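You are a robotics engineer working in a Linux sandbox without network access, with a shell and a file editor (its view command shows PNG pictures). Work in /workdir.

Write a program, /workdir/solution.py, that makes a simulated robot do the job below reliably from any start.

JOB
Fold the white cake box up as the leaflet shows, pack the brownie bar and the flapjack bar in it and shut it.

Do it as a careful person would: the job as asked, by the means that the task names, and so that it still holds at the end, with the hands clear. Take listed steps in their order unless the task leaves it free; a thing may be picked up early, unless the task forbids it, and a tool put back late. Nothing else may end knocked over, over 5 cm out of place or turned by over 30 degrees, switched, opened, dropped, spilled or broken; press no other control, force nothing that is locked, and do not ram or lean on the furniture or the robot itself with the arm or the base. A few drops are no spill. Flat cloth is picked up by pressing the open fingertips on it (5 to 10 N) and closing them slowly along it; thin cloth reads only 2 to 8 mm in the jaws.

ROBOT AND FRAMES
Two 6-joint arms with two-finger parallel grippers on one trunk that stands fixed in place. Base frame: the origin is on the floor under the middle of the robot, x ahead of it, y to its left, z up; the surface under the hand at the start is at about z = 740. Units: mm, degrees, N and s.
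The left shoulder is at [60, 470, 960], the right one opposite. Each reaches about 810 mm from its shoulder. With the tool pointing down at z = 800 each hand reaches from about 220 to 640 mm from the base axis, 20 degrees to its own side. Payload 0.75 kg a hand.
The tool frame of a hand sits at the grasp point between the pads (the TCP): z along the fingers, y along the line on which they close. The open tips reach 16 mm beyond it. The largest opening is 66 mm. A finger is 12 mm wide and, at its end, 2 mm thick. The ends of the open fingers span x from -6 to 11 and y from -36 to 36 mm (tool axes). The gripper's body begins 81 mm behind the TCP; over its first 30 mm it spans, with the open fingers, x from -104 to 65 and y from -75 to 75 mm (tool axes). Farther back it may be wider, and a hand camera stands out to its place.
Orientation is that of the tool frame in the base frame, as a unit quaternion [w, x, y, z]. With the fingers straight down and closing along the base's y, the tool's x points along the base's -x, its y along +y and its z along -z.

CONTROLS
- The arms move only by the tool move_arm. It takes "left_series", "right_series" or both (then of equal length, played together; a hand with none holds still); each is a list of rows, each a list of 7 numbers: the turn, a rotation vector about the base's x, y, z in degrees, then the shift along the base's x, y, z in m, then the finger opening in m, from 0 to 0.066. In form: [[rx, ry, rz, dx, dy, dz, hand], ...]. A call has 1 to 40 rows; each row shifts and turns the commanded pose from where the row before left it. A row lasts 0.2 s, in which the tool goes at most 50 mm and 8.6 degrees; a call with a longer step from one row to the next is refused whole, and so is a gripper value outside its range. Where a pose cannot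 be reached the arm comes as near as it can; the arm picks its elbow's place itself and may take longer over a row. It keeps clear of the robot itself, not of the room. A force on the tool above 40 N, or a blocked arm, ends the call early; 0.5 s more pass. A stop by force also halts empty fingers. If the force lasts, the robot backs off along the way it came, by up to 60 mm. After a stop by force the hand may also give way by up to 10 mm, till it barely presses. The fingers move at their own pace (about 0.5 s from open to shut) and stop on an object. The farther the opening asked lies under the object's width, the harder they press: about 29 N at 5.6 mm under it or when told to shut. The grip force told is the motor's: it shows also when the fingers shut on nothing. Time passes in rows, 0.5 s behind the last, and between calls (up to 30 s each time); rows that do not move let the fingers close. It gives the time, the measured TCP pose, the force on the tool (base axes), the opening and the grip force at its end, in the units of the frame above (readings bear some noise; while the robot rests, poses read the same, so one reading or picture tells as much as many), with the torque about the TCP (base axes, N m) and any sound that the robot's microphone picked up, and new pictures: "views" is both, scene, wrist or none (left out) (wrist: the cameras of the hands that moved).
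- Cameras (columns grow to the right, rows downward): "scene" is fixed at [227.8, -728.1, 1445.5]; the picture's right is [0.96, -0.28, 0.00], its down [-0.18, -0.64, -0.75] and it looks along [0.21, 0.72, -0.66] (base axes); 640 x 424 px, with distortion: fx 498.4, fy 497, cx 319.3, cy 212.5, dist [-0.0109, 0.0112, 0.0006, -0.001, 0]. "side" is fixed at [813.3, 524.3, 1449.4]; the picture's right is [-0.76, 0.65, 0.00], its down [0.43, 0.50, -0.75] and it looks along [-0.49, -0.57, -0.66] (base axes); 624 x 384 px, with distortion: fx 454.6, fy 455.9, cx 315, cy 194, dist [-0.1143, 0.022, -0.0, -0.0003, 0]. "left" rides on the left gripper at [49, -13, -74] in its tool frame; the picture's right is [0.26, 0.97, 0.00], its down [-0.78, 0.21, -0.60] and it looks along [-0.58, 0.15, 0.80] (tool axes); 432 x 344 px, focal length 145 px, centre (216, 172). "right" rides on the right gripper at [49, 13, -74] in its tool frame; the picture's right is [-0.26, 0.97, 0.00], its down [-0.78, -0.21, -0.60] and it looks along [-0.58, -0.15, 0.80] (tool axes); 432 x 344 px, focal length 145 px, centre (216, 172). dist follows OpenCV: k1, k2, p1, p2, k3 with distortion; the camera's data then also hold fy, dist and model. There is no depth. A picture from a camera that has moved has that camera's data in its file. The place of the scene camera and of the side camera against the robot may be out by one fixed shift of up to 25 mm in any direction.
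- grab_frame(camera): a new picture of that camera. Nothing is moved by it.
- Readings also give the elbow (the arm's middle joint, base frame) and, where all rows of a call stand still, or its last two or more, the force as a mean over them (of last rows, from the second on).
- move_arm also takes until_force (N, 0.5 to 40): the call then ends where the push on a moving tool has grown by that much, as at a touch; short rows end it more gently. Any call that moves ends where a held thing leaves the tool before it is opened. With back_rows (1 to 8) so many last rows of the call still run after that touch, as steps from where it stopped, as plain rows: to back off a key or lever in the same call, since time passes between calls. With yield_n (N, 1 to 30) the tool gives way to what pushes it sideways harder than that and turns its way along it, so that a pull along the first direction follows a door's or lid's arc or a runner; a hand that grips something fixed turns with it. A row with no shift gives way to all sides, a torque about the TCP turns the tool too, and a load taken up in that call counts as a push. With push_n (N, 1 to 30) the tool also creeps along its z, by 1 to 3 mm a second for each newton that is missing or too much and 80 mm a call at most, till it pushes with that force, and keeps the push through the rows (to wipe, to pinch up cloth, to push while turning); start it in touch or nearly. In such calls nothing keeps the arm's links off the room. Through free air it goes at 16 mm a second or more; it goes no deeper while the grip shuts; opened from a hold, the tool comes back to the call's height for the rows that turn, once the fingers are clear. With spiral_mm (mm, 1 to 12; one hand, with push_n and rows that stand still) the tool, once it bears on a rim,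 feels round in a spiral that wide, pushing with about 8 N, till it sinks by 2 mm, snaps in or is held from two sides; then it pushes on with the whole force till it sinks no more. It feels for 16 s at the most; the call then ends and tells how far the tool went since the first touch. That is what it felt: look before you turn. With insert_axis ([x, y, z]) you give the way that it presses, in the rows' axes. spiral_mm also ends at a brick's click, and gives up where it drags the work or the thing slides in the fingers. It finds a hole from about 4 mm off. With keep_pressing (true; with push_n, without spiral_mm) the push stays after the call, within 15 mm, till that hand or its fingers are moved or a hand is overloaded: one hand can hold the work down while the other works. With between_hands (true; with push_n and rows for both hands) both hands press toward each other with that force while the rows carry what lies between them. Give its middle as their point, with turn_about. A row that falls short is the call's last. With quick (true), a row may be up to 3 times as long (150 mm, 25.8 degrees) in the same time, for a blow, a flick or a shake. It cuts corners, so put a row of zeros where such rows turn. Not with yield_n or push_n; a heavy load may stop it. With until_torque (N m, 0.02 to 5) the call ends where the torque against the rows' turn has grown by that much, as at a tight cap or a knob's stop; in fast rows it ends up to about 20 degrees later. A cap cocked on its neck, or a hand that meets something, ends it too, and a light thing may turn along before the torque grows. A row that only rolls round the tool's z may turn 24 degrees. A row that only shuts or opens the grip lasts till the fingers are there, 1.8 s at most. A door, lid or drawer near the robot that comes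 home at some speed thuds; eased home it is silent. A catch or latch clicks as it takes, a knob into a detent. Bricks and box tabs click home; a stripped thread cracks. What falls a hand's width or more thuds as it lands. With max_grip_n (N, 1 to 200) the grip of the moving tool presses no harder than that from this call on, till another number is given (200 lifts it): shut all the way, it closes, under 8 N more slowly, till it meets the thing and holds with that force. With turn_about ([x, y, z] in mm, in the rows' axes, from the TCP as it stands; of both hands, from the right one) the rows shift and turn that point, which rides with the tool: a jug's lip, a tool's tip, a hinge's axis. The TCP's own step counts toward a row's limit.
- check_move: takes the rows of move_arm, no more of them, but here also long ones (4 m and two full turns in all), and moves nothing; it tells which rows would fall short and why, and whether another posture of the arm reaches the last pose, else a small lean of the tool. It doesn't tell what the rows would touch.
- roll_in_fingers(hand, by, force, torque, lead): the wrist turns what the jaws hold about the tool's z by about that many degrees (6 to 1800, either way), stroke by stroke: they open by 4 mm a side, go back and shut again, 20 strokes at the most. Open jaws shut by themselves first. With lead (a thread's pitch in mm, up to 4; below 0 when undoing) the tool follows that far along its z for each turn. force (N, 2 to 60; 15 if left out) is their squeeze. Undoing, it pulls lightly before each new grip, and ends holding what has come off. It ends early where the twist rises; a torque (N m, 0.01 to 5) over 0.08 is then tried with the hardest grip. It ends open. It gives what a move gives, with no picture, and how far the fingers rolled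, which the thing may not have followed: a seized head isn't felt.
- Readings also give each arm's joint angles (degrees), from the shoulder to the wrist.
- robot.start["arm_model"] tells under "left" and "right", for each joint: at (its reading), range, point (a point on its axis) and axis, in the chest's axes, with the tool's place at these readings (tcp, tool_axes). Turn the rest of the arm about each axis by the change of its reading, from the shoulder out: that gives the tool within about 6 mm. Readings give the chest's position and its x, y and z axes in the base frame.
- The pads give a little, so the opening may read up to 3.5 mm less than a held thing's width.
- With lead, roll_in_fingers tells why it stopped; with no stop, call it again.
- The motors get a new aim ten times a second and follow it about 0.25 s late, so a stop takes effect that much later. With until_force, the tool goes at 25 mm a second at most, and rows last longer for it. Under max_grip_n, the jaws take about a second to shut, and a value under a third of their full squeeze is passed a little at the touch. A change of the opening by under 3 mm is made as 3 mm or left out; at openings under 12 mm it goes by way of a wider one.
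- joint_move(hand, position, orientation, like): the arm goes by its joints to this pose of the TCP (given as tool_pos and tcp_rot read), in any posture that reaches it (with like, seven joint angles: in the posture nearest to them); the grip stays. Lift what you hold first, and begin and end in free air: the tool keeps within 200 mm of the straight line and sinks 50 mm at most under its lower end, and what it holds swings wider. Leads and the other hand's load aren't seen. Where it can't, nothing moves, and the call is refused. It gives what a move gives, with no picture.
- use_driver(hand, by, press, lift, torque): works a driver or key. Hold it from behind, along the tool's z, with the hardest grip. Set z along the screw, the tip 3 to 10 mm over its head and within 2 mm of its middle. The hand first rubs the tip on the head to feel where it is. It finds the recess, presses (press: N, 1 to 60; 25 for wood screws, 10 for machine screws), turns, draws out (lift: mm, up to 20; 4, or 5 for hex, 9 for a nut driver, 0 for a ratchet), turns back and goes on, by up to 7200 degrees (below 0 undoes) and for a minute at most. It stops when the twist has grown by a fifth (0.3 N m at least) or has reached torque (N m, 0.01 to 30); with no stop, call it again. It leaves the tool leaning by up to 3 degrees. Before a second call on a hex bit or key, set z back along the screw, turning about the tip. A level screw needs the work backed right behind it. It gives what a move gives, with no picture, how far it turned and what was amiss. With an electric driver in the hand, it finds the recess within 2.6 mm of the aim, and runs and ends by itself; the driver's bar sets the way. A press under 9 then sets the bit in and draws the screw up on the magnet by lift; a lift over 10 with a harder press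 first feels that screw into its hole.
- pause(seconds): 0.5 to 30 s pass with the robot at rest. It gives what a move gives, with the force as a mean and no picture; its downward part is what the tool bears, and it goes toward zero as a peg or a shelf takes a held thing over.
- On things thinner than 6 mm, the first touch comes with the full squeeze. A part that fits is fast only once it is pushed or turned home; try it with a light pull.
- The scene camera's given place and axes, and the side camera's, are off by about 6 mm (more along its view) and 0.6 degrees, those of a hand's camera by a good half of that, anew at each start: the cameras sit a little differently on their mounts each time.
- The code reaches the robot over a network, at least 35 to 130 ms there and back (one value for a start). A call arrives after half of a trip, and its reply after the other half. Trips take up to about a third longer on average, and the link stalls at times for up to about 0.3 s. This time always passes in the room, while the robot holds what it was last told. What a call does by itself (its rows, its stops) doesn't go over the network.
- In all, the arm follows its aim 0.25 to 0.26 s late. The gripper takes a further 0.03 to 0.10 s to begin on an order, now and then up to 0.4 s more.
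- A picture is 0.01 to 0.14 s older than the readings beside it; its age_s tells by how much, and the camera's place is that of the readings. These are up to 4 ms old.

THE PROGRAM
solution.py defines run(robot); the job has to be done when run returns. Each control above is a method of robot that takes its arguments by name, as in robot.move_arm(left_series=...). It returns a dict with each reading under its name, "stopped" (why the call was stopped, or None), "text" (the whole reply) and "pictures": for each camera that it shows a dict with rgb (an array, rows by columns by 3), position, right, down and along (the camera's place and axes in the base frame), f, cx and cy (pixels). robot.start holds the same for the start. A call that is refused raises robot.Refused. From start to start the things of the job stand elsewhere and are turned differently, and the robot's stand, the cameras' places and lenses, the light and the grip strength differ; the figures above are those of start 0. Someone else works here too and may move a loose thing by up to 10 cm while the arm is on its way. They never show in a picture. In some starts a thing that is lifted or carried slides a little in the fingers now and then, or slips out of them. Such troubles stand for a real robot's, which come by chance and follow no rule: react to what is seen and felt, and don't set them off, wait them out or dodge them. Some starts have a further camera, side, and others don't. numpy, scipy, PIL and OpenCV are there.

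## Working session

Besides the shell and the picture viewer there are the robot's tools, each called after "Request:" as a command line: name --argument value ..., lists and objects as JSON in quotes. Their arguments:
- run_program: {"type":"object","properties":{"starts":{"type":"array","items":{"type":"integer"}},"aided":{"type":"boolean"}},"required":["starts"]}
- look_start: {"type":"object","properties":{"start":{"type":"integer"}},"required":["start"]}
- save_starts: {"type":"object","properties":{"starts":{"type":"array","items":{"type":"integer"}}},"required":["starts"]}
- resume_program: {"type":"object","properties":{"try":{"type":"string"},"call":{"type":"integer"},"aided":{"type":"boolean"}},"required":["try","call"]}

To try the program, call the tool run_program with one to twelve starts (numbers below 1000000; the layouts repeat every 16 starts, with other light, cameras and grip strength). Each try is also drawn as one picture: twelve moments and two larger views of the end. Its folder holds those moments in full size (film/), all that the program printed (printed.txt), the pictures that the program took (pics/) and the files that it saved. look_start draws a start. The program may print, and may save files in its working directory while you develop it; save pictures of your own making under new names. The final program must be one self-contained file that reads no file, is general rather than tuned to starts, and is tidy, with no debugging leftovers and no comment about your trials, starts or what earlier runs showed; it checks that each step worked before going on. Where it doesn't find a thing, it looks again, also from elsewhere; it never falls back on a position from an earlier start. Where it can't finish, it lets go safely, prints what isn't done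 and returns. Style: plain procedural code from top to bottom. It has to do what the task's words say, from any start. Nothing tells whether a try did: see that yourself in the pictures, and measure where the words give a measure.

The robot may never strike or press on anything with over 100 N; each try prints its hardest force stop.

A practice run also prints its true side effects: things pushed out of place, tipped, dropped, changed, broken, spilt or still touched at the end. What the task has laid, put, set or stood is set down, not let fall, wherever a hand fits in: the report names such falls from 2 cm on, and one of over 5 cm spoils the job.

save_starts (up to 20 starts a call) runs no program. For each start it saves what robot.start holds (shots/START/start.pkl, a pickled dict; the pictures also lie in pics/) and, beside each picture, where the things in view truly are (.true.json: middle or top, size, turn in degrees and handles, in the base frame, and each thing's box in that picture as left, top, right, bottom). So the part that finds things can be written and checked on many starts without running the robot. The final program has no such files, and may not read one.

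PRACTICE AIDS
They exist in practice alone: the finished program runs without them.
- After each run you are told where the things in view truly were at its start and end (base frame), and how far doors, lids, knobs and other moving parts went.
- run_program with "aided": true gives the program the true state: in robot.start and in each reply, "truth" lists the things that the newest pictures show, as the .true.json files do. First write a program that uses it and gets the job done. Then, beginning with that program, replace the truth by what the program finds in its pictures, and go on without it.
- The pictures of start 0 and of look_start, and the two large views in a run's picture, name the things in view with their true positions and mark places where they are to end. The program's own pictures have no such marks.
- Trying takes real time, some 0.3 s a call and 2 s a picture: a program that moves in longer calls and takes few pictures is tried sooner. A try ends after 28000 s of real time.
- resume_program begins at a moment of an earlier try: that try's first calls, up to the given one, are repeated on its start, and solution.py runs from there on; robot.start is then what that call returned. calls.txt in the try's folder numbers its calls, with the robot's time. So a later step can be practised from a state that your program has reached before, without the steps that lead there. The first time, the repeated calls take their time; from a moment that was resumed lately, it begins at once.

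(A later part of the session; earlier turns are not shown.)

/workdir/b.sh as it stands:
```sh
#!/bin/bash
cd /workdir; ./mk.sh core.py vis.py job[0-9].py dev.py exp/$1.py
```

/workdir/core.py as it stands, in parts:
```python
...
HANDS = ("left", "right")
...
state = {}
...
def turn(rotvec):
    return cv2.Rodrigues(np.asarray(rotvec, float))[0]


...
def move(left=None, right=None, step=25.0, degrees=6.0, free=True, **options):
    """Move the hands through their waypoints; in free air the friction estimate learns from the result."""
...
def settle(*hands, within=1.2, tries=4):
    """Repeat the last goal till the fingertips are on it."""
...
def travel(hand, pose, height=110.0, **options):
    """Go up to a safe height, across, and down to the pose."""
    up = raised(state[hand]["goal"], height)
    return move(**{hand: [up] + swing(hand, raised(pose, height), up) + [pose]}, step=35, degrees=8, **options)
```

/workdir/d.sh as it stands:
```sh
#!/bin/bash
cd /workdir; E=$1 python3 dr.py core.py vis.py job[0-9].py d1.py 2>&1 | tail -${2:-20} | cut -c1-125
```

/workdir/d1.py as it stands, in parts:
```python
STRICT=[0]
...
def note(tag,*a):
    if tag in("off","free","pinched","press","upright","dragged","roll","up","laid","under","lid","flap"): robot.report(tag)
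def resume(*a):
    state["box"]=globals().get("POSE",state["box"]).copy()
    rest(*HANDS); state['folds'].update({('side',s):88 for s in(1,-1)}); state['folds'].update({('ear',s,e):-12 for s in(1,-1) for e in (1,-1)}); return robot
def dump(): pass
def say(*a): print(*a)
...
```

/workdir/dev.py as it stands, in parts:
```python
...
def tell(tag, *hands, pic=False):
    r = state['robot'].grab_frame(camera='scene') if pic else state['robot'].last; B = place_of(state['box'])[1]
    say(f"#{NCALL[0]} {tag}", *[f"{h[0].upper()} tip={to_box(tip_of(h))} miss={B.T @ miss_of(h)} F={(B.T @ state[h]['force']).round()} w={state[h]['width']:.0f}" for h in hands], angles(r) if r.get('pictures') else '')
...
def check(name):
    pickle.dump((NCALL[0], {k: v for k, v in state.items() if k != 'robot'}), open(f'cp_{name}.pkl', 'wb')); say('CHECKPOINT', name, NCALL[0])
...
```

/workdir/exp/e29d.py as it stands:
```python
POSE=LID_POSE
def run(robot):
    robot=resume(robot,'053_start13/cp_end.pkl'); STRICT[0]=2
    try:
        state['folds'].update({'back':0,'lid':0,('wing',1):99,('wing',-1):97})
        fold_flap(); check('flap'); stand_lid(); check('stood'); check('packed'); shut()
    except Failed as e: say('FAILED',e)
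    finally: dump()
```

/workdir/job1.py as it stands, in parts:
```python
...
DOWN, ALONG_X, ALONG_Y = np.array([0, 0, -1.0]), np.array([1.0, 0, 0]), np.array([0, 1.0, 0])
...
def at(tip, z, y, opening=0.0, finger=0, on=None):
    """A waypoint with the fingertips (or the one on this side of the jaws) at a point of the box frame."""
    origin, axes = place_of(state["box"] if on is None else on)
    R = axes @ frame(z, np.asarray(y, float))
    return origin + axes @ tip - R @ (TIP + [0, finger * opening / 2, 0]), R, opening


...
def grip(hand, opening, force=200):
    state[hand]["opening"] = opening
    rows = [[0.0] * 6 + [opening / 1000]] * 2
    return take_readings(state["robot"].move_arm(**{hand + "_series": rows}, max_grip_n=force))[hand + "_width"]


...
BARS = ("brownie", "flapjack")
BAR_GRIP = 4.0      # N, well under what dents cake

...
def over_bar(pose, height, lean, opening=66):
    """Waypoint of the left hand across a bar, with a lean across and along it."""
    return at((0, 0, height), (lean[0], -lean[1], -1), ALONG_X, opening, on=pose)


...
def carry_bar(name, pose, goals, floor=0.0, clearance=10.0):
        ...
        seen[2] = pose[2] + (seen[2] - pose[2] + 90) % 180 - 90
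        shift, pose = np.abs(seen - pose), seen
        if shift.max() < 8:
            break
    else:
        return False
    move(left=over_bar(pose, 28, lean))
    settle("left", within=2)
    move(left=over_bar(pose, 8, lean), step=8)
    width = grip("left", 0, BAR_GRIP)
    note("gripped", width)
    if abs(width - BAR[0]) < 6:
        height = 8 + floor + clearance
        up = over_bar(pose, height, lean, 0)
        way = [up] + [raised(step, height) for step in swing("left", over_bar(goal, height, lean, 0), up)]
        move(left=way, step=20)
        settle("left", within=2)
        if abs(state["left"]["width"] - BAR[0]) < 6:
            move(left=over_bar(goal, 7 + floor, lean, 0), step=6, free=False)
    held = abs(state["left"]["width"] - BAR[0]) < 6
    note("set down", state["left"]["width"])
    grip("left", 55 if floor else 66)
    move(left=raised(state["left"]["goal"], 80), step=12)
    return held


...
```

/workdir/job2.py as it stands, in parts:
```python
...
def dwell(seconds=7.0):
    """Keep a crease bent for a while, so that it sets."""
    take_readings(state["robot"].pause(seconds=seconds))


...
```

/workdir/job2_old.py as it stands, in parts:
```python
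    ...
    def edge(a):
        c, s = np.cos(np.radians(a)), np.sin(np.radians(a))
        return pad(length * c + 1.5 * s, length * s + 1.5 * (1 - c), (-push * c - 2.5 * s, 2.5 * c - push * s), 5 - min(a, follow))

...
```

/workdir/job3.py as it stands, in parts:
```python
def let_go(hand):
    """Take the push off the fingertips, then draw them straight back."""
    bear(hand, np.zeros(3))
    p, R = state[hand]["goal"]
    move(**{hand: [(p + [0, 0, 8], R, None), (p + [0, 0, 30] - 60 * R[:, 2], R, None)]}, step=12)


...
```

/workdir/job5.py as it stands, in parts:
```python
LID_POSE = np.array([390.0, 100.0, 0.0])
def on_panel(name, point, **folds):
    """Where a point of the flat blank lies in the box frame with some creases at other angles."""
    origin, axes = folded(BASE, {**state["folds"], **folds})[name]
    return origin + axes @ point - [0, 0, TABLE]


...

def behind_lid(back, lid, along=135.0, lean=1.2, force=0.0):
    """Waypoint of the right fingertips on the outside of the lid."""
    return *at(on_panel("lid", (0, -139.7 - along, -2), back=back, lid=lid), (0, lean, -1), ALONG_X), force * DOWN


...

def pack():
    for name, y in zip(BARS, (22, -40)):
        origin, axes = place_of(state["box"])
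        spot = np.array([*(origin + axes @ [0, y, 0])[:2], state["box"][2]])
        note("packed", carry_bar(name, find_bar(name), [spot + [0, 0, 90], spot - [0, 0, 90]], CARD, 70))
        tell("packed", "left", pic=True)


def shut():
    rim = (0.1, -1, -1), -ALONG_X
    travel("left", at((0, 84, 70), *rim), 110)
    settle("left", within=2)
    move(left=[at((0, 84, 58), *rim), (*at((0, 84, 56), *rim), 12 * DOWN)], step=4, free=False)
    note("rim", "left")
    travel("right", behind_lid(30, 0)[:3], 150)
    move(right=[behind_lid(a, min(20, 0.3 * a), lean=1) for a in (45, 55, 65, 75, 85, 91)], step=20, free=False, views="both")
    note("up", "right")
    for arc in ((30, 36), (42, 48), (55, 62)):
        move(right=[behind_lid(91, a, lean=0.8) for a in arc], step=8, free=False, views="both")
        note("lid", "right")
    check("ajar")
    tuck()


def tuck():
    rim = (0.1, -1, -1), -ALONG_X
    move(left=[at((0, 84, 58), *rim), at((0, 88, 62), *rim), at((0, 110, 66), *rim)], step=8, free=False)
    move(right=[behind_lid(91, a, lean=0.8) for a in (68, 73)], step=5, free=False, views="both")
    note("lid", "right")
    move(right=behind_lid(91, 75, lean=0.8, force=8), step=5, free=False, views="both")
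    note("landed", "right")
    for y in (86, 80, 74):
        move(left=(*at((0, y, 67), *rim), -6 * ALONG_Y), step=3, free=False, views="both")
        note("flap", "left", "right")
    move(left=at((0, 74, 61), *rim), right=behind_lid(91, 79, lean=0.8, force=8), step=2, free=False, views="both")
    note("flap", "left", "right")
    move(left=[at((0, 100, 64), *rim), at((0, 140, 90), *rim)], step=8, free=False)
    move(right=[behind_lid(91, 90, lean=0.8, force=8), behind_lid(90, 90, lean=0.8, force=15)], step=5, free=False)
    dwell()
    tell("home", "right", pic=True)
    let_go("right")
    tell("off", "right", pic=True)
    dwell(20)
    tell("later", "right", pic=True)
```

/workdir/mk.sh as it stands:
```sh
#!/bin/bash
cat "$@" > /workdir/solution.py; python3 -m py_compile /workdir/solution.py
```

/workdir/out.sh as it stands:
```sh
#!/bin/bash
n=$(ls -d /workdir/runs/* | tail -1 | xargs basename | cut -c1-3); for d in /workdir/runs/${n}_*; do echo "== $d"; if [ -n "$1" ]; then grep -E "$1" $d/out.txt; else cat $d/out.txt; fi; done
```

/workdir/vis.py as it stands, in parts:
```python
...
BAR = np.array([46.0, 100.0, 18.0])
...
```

View /workdir/v/a.png

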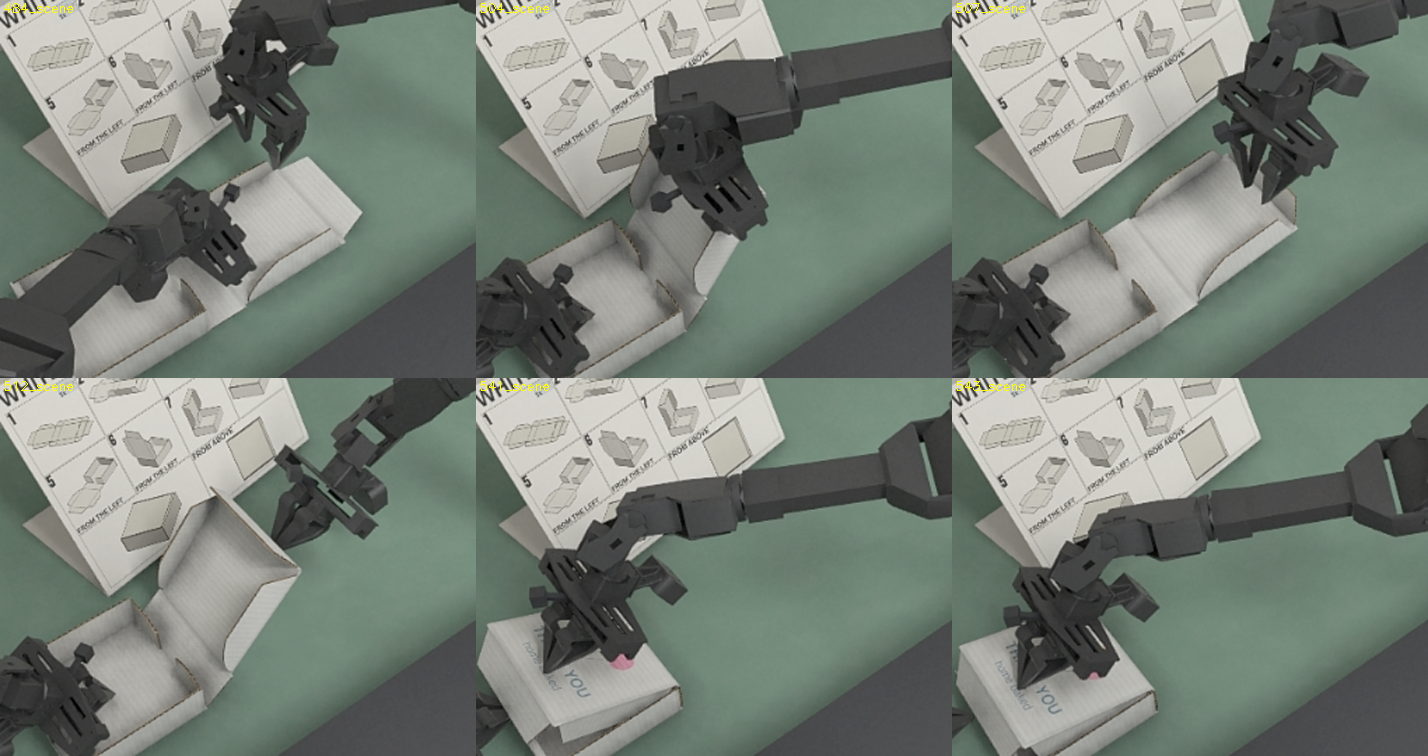

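```bash
cd /workdir && python3 - <<'E'
s=open('job5.py').read()
i=s.index('def behind_lid'); j=s.index('def pack')
s=s[:i]+'''def behind_lid(back, lid, along=135.0, lean=1.0, force=0.0):
    """Waypoint of the right fingertips on the outside of the lid."""
    return *at(on_panel("lid", (0, -139.7 - along, -2), back=back, lid=lid), (0, lean, -1), -ALONG_X), force * DOWN


def on_front(tipped=0.0, opening=0.0, height=25.0):
    """Waypoint of the left fingers astride the front wall, with the box tipped over its front edge."""
    R = turn([-np.radians(tipped), 0, 0])
    return at([0, 88.2, 0] + R @ [0, -4.8, height], R @ DOWN, ALONG_Y, opening)


def stand_lid():
    let_go("left")
    travel("left", on_front(0, 40, 75), 90)
    travel("right", at((0, -345, 15), (0, 1, -1), -ALONG_X), 100)
    settle(*HANDS, within=2)
    move(left=on_front(0, 40), step=10)
    note("front gripped", grip("left", 0, 20))
    move(left=[on_front(a) for a in (5, 10, 15, 20)], degrees=3, free=False, views="both")
    note("lid", "left")
    move(right=at((0, -275, 8), (0, 1, -1), -ALONG_X), step=12, free=False)
    move(left=[on_front(a) for a in (15, 10, 5, 0)], degrees=3, free=False, views="both")
    note("under", "right")
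    for arc in ((15, 25, 35, 45), (55, 65, 75, 85, 92)):
        move(right=[behind_lid(a, min(20, 0.5 * a)) for a in arc], step=15, free=False, views="both")
        note("up", "right")
    dwell()
    move(right=[behind_lid(a, 8) for a in (75, 60, 45, 30, 20)], step=20, free=False, views="both")
    note("free", "right")
    state["folds"].update(back=42, lid=6)
    grip("left", 40)
    move(left=on_front(0, 40, 90), step=15)


'''+s[j:]
s=s.replace('''    travel("right", behind_lid(30, 0)[:3], 150)
''','''    above = behind_lid(20, 0, 200)[:3]
    travel("right", above, 150)
    move(right=behind_lid(20, 0))
    settle("right", within=2)
''').replace("min(20, 0.3 * a), lean=1) for a in (45,","min(20, 0.3 * a)) for a in (35, 45,")
open('job5.py','w').write(s)
s=open('job1.py').read()
s=s.replace('BAR_GRIP = 4.0 ','BAR_GRIP = 5.0 ').replace("abs(width - BAR[0]) < 6","34 < width < 50").replace('abs(state["left"]["width"] - BAR[0]) < 6','34 < state["left"]["width"] < 50')
s=s.replace("over_bar(pose, 8, lean)","over_bar(pose, 5, lean)").replace("height = 8 + floor","height = 5 + floor").replace("7 + floor","4 + floor")
s=s.replace('note("gripped", width)','note("gripped", width, state["robot"].last["left_grip_force"])')
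open('job1.py','w').write(s)
E
cat > exp/e29.py <<'E'
POSE=LID_POSE
def run(robot):
    robot=resume(robot,'054_start13/cp_flap.pkl'); STRICT[0]=3
    try:
        stand_lid(); check('stood'); pack(); check('packed'); shut()
    except Failed as e: say('FAILED',e)
    finally: dump()
E
sed 's/pack(); //' exp/e29.py > exp/e29d.py; ./d.sh e29d 30; ./b.sh e29
```

```text
lid                          t=21 hands 159 plate 120 leaf 111 table 34 extra 999 q3>71 |q4|<77 q5>34 |q6|<144 F 26 [ 18. -17
under                        t=26 hands 283 plate 120 leaf 110 table 27 extra 999 q3>98 |q4|<84 q5>35 |q6|<144 F 27 [-18.  18
up                           t=29 hands 188 plate 120 leaf 118 table 41 extra 999 q3>104 |q4|<82 q5>41 |q6|<137 F 23 [ 14.   
up                           t=33 hands 54 plate 187 leaf 203 table 184 extra 999 q3>74 |q4|<57 q5>43 |q6|<92 F 0 0
free                         t=44 hands 69 plate 135 leaf 153 table 99 extra 999 q3>78 |q4|<72 q5>42 |q6|<122 F 0 0
up                           t=61 hands 145 plate 116 leaf 118 table 58 extra 999 q3>74 |q4|<83 q5>39 |q6|<128 F 14 [ -1.  -2
lid                          t=63 hands 109 plate 192 leaf 207 table 194 extra 999 q3>59 |q4|<39 q5>45 |q6|<61 F 0 0
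lid                          t=64 hands 89 plate 179 leaf 196 table 176 extra 999 q3>52 |q4|<30 q5>50 |q6|<51 F 0 0
lid                          t=66 hands 74 plate 161 leaf 181 table 149 extra 999 q3>45 |q4|<29 q5>50 |q6|<49 F 0 0
lid                          t=70 hands 71 plate 117 leaf 145 table 59 extra 999 q3>41 |q4|<83 q5>39 |q6|<48 F 0 0
flap                         t=74 hands 45 plate 120 leaf 150 table 68 extra 999 q3>41 |q4|<81 q5>39 |q6|<47 F 0 0
flap                         t=75 hands 40 plate 120 leaf 150 table 69 extra 999 q3>122 |q4|<81 q5>39 |q6|<45 F 0 0
flap                         t=77 hands 34 plate 120 leaf 150 table 69 extra 999 q3>122 |q4|<81 q5>38 |q6|<46 F 0 0
flap                         t=79 hands 32 plate 118 leaf 147 table 63 extra 999 q3>40 |q4|<83 q5>38 |q6|<47 F 0 0
```

Request:
resume_program --try "054_start13" --call 429 --aided true

```text
start 13: the program ran to its end; ended at 1021 s after 67 calls; force stops 1, the hardest at 40 N; side effects: none; picture: runs/055_start13/film.png
truly, at the start (base frame, mm): white cake box middle [364.0, -102.0, 742.0], turned 156.0 degrees; brownie bar middle [355.0, 180.0, 749.0], turned 138.0 degrees; white cake box inside top [363.0, -104.0, 743.0], turned 156.0 degrees; flapjack bar middle [493.0, 163.0, 749.0], turned 89.0 degrees; white cake box back wall middle [318.0, -206.0, 742.0], turned to -0.0 degrees (shut 90.0, open 0.0); white cake box right side middle [264.0, -59.0, 742.0], turned to 0.0 degrees (shut 90.0, open 0.0); white cake box right back ear middle [220.0, -162.0, 742.0], turned to 0.0 degrees (shut 90.0, open 0.0); white cake box left side middle [463.0, -146.0, 742.0], turned to -0.0 degrees (shut 90.0, open 0.0); white cake box front wall middle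 [409.0, 2.0, 742.0], turned to -0.0 degrees (shut 90.0, open 0.0); white cake box left back ear middle [418.0, -249.0, 742.0], turned to 0.0 degrees (shut 90.0, open 0.0); white cake box right front ear middle [310.0, 44.0, 742.0], turned to -0.0 degrees (shut 90.0, open 0.0); white cake box wall top middle [421.0, 29.0, 742.0], turned to 0.0 degrees (shut 90.0, open 0.0); white cake box lid middle [275.0, -305.0, 741.0], turned to 0.0 degrees (shut 90.0, open 0.0); white cake box left front ear middle [508.0, -42.0, 742.0], turned to 0.0 degrees (shut 90.0, open 0.0); white cake box right lid wing middle [184.0, -269.0, 742.0], turned to 0.0 degrees (shut 90.0, open 0.0); white cake box inner wall middle [433.0, 56.0, 742.0], turned to 0.0 degrees (shut 90.0, open 0.0)
truly, at the end (base frame, mm): white cake box middle [397.0, 116.0, 741.0], turned 180.0 degrees; brownie bar middle [393.0, 137.0, 752.0], turned 90.0 degrees; white cake box inside top [397.0, 114.0, 743.0], turned 180.0 degrees; flapjack bar middle [393.0, 77.0, 752.0], turned 90.0 degrees; white cake box wall top middle [397.0, 199.0, 794.0], turned to 93.9 degrees (shut 90.0, open 0.0); white cake box lid flap middle [396.0, 19.0, 946.0], turned to 83.2 degrees (shut 90.0, open 0.0); white cake box front wall middle [397.0, 202.0, 768.0], turned to 89.5 degrees (shut 90.0, open 0.0); white cake box inner wall middle [397.0, 195.0, 768.0], turned to 85.3 degrees (shut 90.0, open 0.0); white cake box right front ear middle [344.0, 199.0, 768.0], turned to 89.6 degrees (shut 90.0, open 0.0); white cake box lid middle [396.0, -5.0, 862.0], turned to 44.0 degrees (shut 90.0, open 0.0); white cake box right lid wing middle [322.0, 16.0, 865.0], turned to 97.2 degrees (shut 90.0, open 0.0); white cake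 box left lid wing middle [470.0, 15.0, 865.0], turned to 101.1 degrees (shut 90.0, open 0.0); white cake box right side middle [315.0, 116.0, 768.0], turned to 90.3 degrees (shut 90.0, open 0.0); white cake box left side middle [478.0, 116.0, 768.0], turned to 89.9 degrees (shut 90.0, open 0.0); white cake box right back ear middle [344.0, 32.0, 768.0], turned to 88.6 degrees (shut 90.0, open 0.0); white cake box left back ear middle [449.0, 31.0, 768.0], turned to 88.0 degrees (shut 90.0, open 0.0)
truly, parts that move: white cake box back wall turns from 90 (shut) to 0 (open) degrees: -0 at the start, -0 to 90.5 on the way, 47.4 at the end; white cake box right side turns from 90 (shut) to 0 (open) degrees: 0 at the start, 0 to 90.3 on the way, 90.3 at the end; white cake box right back ear turns from 90 (shut) to 0 (open) degrees: 0 at the start, 0 to 90.2 on the way, 88.6 at the end; white cake box left side turns from 90 (shut) to 0 (open) degrees: -0 at the start, -0 to 89.9 on the way, 89.9 at the end; white cake box front wall turns from 90 (shut) to 0 (open) degrees: -0 at the start, -0 to 90.5 on the way, 89.5 at the end; white cake box left back ear turns from 90 (shut) to 0 (open) degrees: 0 at the start, 0 to 90.1 on the way, 88 at the end; white cake box right front ear turns from 90 (shut) to 0 (open) degrees: -0 at the start, -0 to 89.6 on the way, 89.6 at the end; white cake box wall top turns from 90 (shut) to 0 (open) degrees: 0 at the start, 0 to 93.9 on the way, 93.9 at the end
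```

```bash
cd /workdir && ./out.sh | cut -c1-220 | sed 's/RS=88 LS=90 RFE=88 LFE=88 RBE=88 LBE=88 FW=90 WT=90 IW=90//'
```

```text
== /workdir/runs/055_start13
#437 front gripped 8.50
#438 lid L tip=[-0.2 91.9 23.9] miss=[-0.2 -0.4 -1.2] F=[10. -7. -7.] w=8 dbox [0.4 6.1 0.1] tilt 19 RS=90 LS=90 RBE=88 LBE=88 FW=90 WT=90 IW=91 BW=1 RW=97 LW=101 LF=89
#440 under R tip=[  -1.6 -271.2    8.7] miss=[-1.6  3.8  0.7] F=[-6. -4.  6.] w=0 dbox [2.4 2.1 1.1] BW=16 LID=3
#441 up R tip=[  -4.8 -183.5  158.7] miss=[-4.8  0.9 -1.1] F=[-12.  -9.   0.] w=0 dbox [2.4 0.1 1.1] BW=55 LID=9
#442 up R tip=[ -3.6 -38.4 179.9] miss=[-3.6 -0.9 -1. ] F=[-12. -16.  -1.] w=0 dbox [3.4 0.1 1.1] RBE=90 LBE=90 BW=90 LID=23
#444 free R tip=[   0.7 -255.5   81.3] miss=[0.7 1.9 1.4] F=[3. 0. 4.] w=0 dbox [3.4 0.1 1.1] RBE=89 LBE=88 BW=42 LID=9
CHECKPOINT stood 446
#449 bar brownie 0.67 [476. 295.  80.] [475. 295.  80.] (0, 0)
#452 gripped 40.10 4.80
#455 set down 40.10
#457 packed True
#458 packed L tip=[-0.4 21.5 82.7] miss=[-0.4 -0.5  2.7] F=[ 0.  1. -8.] w=55 dbox [2.4 0.1 1.1] WT=88
#461 bar flapjack 0.68 [330. 292.  89.] [330. 291.  90.] (0, 0)
#464 gripped 44.50 5.10
#467 set down 44.50
#469 packed True
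#470 packed L tip=[ -1.8 -38.9  81.3] miss=[-1.8  1.1  1.3] F=[-0.  0. -7.] w=55 dbox [2.4 0.1 1.1] 
CHECKPOINT packed 470
#473 rim L tip=[-0.7 87.  53.9] miss=[-0.7  3.  -2.1] F=[ 3. -0. 14.] w=0 
#477 up R tip=[  0.6 -44.1 180.9] miss=[ 0.6 -3.5 -0.9] F=[-13. -15.  -1.] w=0 dbox [2.4 0.1 1.1] RBE=90 LBE=90 BW=90 LID=21
#478 lid R tip=[  0.8 -10.9 163.8] miss=[ 0.8 -3.5 -0.6] F=[-14. -20.  -2.] w=0 dbox [2.4 0.1 1.1] LID=36
#479 lid R tip=[  0.7  10.4 145.4] miss=[ 0.7 -3.4 -0.3] F=[-12. -18.   0.] w=0 dbox [2.4 0.1 1.1] LID=48
#480 lid R tip=[  0.7  30.6 119.8] miss=[ 0.7 -2.3  0.9] F=[-13. -21.   1.] w=0 dbox [2.4 0.1 1.1] LID=62
CHECKPOINT ajar 480
#482 lid R tip=[-0.3 40.4 95.8] miss=[-0.3 -2.6  0.8] F=[-18. -24.   2.] w=0 dbox [2.4 0.1 1.1] LID=74
#483 landed R tip=[ 0.8 43.1 95.4] miss=[ 0.8 -1.2  4.9] F=[-14. -23.  12.] w=0 dbox [3.4 2.1 1.1] 
#484 flap L tip=[ 1.5 85.2 70. ] miss=[ 1.5 -0.8  3. ] F=[-6.  9.  5.] w=0 R tip=[ 0.9 43.1 95.3] miss=[ 0.9 -1.2  4.7] F=[-12. -18.  13.] w=0 dbox [3.4 2.1 1.1] LF=88
#485 flap L tip=[ 4.8 84.1 70.3] miss=[4.8 4.1 3.3] F=[-8. 16.  7.] w=0 R tip=[ 0.9 43.  95.4] miss=[ 0.9 -1.4  4.8] F=[-10. -17.  13.] w=0 dbox [3.4 2.1 1.1] FW=90 LF=89
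#486 flap L tip=[ 9.8 83.5 70.5] miss=[9.8 9.5 3.5] F=[-7. 23.  9.] w=0 R tip=[ 1.  42.4 95.2] miss=[ 1.  -2.   4.7] F=[ -9. -16.  15.] w=0 dbox [3.4 2.1 1.1] 
  STOP 487 stopped in row 6 (right hand): the force on the tool passed its limit at 40 N (the reading
#487 flap L tip=[ 8.4 86.3 61.5] miss=[0. 0. 0.] F=[-2.  0. -1.] w=0 R tip=[ 1.5 44.1 96. ] miss=[0. 0. 0.] F=[13. 17.  2.] w=0 dbox [4.4 2.1 0.1] FW=90 WT=94 IW=85 LF=92
#491 home R tip=[ 4.7 49.8 94.4] miss=[ 4.7  1.5 36.4] F=[ 1. -1. 11.] w=0 dbox [ 7.4 11.1  0.1] BW=87 LID=77 LF=84
#494 off R tip=[  6.3  16.4 201.4] miss=[ 2.4  5.4 25.9] F=[16. 23. -1.] w=0 dbox [ 7.4 11.1  0.1] RBE=89 LBE=88 BW=47 LID=44
#496 later R tip=[  6.7  14.6 206. ] miss=[ 2.7  3.7 30.5] F=[ 7.  9. -1.] w=0 dbox [ 7.4 11.1  0.1] 
```

```bash
cd /workdir && python3 - <<'E'
s=open('job5.py').read()
i=s.index('def tuck')
s=s[:i]+'''def tuck():
    rim = (0.1, -1, -1), -ALONG_X

    def on_flap(lid, flap):
        return at(on_panel("flap", (0, -331, -1), back=90, lid=lid, flap=flap), *rim)

    move(left=[at((0, 84, 58), *rim), at((0, 88, 62), *rim), at((0, 110, 80), *rim)], step=8, free=False)
    move(right=behind_lid(91, 70, lean=0.8), left=at((0, 95, 82), *rim), step=5, free=False, views="both")
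    note("lid", "right")
    for flap in (90, 98, 106):
        move(left=on_flap(70, flap), step=3, free=False, views="both")
        note("flap", "left", "right")
    for lid in (73, 77):
        move(left=on_flap(lid, 106), right=behind_lid(91, lid, lean=0.8), step=2, free=False, views="both")
        note("flap", "left", "right")
    move(left=[at((0, 100, 70), *rim), at((0, 140, 90), *rim)], step=8, free=False, views="both")
    note("flap", "left", "right")
    move(right=[behind_lid(91, 90, lean=0.8, force=4), behind_lid(90, 90, lean=0.8, force=12)], step=5, free=False)
    dwell()
    tell("home", "right", pic=True)
    let_go("right")
    tell("off", "right", pic=True)
    dwell(20)
    tell("later", "right", pic=True)
'''
open('job5.py','w').write(s)
E
cat > exp/e30.py <<'E'
POSE=LID_POSE
def run(robot):
    robot=resume(robot,'055_start13/cp_ajar.pkl'); STRICT[0]=3
    try:
        tuck()
    except Failed as e: say('FAILED',e)
    finally: dump()
E
./b.sh e30
```

```text
(no output)
```

Request:
resume_program --try "055_start13" --call 480 --aided true

```text
start 13: the program ran to its end; ended at 1020 s after 16 calls; force stops 0; side effects: none; picture: runs/056_start13/film.png
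truly, at the start (base frame, mm): white cake box middle [364.0, -102.0, 742.0], turned 156.0 degrees; brownie bar middle [355.0, 180.0, 749.0], turned 138.0 degrees; white cake box inside top [363.0, -104.0, 743.0], turned 156.0 degrees; flapjack bar middle [493.0, 163.0, 749.0], turned 89.0 degrees; white cake box back wall middle [318.0, -206.0, 742.0], turned to -0.0 degrees (shut 90.0, open 0.0); white cake box right side middle [264.0, -59.0, 742.0], turned to 0.0 degrees (shut 90.0, open 0.0); white cake box right back ear middle [220.0, -162.0, 742.0], turned to 0.0 degrees (shut 90.0, open 0.0); white cake box left side middle [463.0, -146.0, 742.0], turned to -0.0 degrees (shut 90.0, open 0.0); white cake box front wall middle [409.0, 2.0, 742.0], turned to -0.0 degrees (shut 90.0, open 0.0); white cake box left back ear middle [418.0, -249.0, 742.0], turned to 0.0 degrees (shut 90.0, open 0.0); white cake box right front ear middle [310.0, 44.0, 742.0], turned to -0.0 degrees (shut 90.0, open 0.0); white cake box wall top middle [421.0, 29.0, 742.0], turned to 0.0 degrees (shut 90.0, open 0.0); white cake box lid middle [275.0, -305.0, 741.0], turned to 0.0 degrees (shut 90.0, open 0.0); white cake box left front ear middle [508.0, -42.0, 742.0], turned to 0.0 degrees (shut 90.0, open 0.0); white cake box right lid wing middle [184.0, -269.0, 742.0], turned to 0.0 degrees (shut 90.0, open 0.0); white cake box inner wall middle [433.0, 56.0, 742.0], turned to 0.0 degrees (shut 90.0, open 0.0)
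truly, at the end (base frame, mm): white cake box middle [392.0, 103.0, 741.0], turned -179.0 degrees; brownie bar middle [389.0, 126.0, 752.0], turned 90.0 degrees; flapjack bar middle [390.0, 66.0, 752.0], turned 90.0 degrees; white cake box lid flap middle [392.0, 154.0, 873.0], turned to 89.6 degrees (shut 90.0, open 0.0); white cake box lid middle [393.0, 76.0, 842.0], turned to 61.2 degrees (shut 90.0, open 0.0); white cake box wall top middle [391.0, 187.0, 795.0], turned to 88.4 degrees (shut 90.0, open 0.0); white cake box right lid wing middle [318.0, 90.0, 828.0], turned to 97.1 degrees (shut 90.0, open 0.0); white cake box front wall middle [391.0, 190.0, 768.0], turned to 89.5 degrees (shut 90.0, open 0.0); white cake box inner wall middle [391.0, 183.0, 769.0], turned to 90.8 degrees (shut 90.0, open 0.0); white cake box left lid wing middle [465.0, 91.0, 828.0], turned to 100.9 degrees (shut 90.0, open 0.0); white cake box right side middle [311.0, 102.0, 768.0], turned to 90.3 degrees (shut 90.0, open 0.0); white cake box left side middle [474.0, 104.0, 768.0], turned to 89.9 degrees (shut 90.0, open 0.0); white cake box back wall middle [393.0, 13.0, 768.0], turned to 82.7 degrees (shut 90.0, open 0.0); white cake box right back ear middle [341.0, 19.0, 768.0], turned to 89.2 degrees (shut 90.0, open 0.0); leaflet middle [663.0, -145.0, 873.0], turned -78.0 degrees
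truly, parts that move: white cake box back wall turns from 90 (shut) to 0 (open) degrees: -0 at the start, -0 to 90.5 on the way, 82.7 at the end; white cake box right side turns from 90 (shut) to 0 (open) degrees: 0 at the start, 0 to 90.3 on the way, 90.3 at the end; white cake box right back ear turns from 90 (shut) to 0 (open) degrees: 0 at the start, 0 to 90 on the way, 89.2 at the end; white cake box left side turns from 90 (shut) to 0 (open) degrees: -0 at the start, -0 to 89.9 on the way, 89.9 at the end; white cake box front wall turns from 90 (shut) to 0 (open) degrees: -0 at the start, -0 to 90.4 on the way, 89.5 at the end; white cake box left back ear turns from 90 (shut) to 0 (open) degrees: 0 at the start, 0 to 90 on the way, 90 at the end; white cake box right front ear turns from 90 (shut) to 0 (open) degrees: -0 at the start, -0 to -0 on the way, -0 at the end; white cake box wall top turns from 90 (shut) to 0 (open) degrees: 0 at the start, 0 to 89.6 on the way, 88.4 at the end
```

```bash
cd /workdir && ./out.sh | cut -c1-220 | sed 's/RS=88 LS=90 RFE=88 LFE=88 RBE=88 LBE=88 FW=90 WT=90 IW=90//'
```

```text
== /workdir/runs/056_start13
#482 lid R tip=[ -0.8  38.6 103. ] miss=[-0.8 -2.2  1.2] F=[-15. -23.   2.] w=0 dbox [2.4 0.1 1.1] RS=90 LS=90 RBE=90 FW=90 WT=88 IW=91 BW=90 LID=70 RW=97 LW=101 LF=89
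#483 flap L tip=[ 0.5 78.7 85.8] miss=[0.5 0.  0.9] F=[-9.  5.  3.] w=0 R tip=[ -0.7  38.9 102.9] miss=[-0.7 -1.8  1.2] F=[-13. -20.   4.] w=0 dbox [2.4 0.1 1.1] 
#484 flap L tip=[ 0.6 76.4 84.6] miss=[0.6 1.4 1.2] F=[-8.  5.  5.] w=0 R tip=[ -0.7  39.  102.9] miss=[-0.7 -1.7  1.2] F=[-13. -18.   2.] w=0 dbox [2.4 0.1 1.1] LF=97
#485 flap L tip=[ 0.7 72.1 83.7] miss=[0.7 0.9 1.1] F=[-7.  7.  4.] w=0 R tip=[ -0.7  39.1 103. ] miss=[-0.7 -1.6  1.3] F=[-11. -16.   3.] w=0 dbox [2.4 0.1 1.1] BW=88 LID=73 LF=103
#486 flap L tip=[ 0.5 72.  75.8] miss=[ 0.5 -0.4  1.5] F=[ 2. -1.  5.] w=0 R tip=[-0.6 42.7 98.9] miss=[-0.6 -0.4  3.8] F=[5. 6. 5.] w=0 dbox [ 2.4 -0.9  1.1] BW=86 LID=77
#487 flap L tip=[ 0.8 73.5 64.7] miss=[0.8 0.1 1.5] F=[-7.  4.  4.] w=0 R tip=[-1.7 44.  87.6] miss=[-1.7 -1.5  1.6] F=[-16. -24.   3.] w=0 dbox [ 2.4 -0.9  1.1] LID=82 LF=101
#488 flap L tip=[  0.  139.3  89.5] miss=[ 0.  -0.7 -0.5] F=[ 9. -4. -9.] w=0 R tip=[-1.7 44.4 87.6] miss=[-1.7 -1.1  1.6] F=[-12. -19.   3.] w=0 dbox [ 2.4 -0.9  1.1] LF=93
#491 home R tip=[-3.1 42.8 54.6] miss=[-3.1 -5.5 -3.4] F=[3. 4. 1.] w=0 dbox [ 2.4 -1.9  1.1] BW=88 LID=94 LF=88
#494 off R tip=[ -2.2   6.3 141.2] miss=[0.6 0.3 6.6] F=[15. 23. -2.] w=0 dbox [ 2.4 -1.9  1.1] BW=83 LID=61 LF=90
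#496 later R tip=[ -2.7   5.1 144.8] miss=[ 0.1 -0.9 10.2] F=[ 7. 10. -2.] w=0 dbox [ 2.4 -1.9  1.1] 
```

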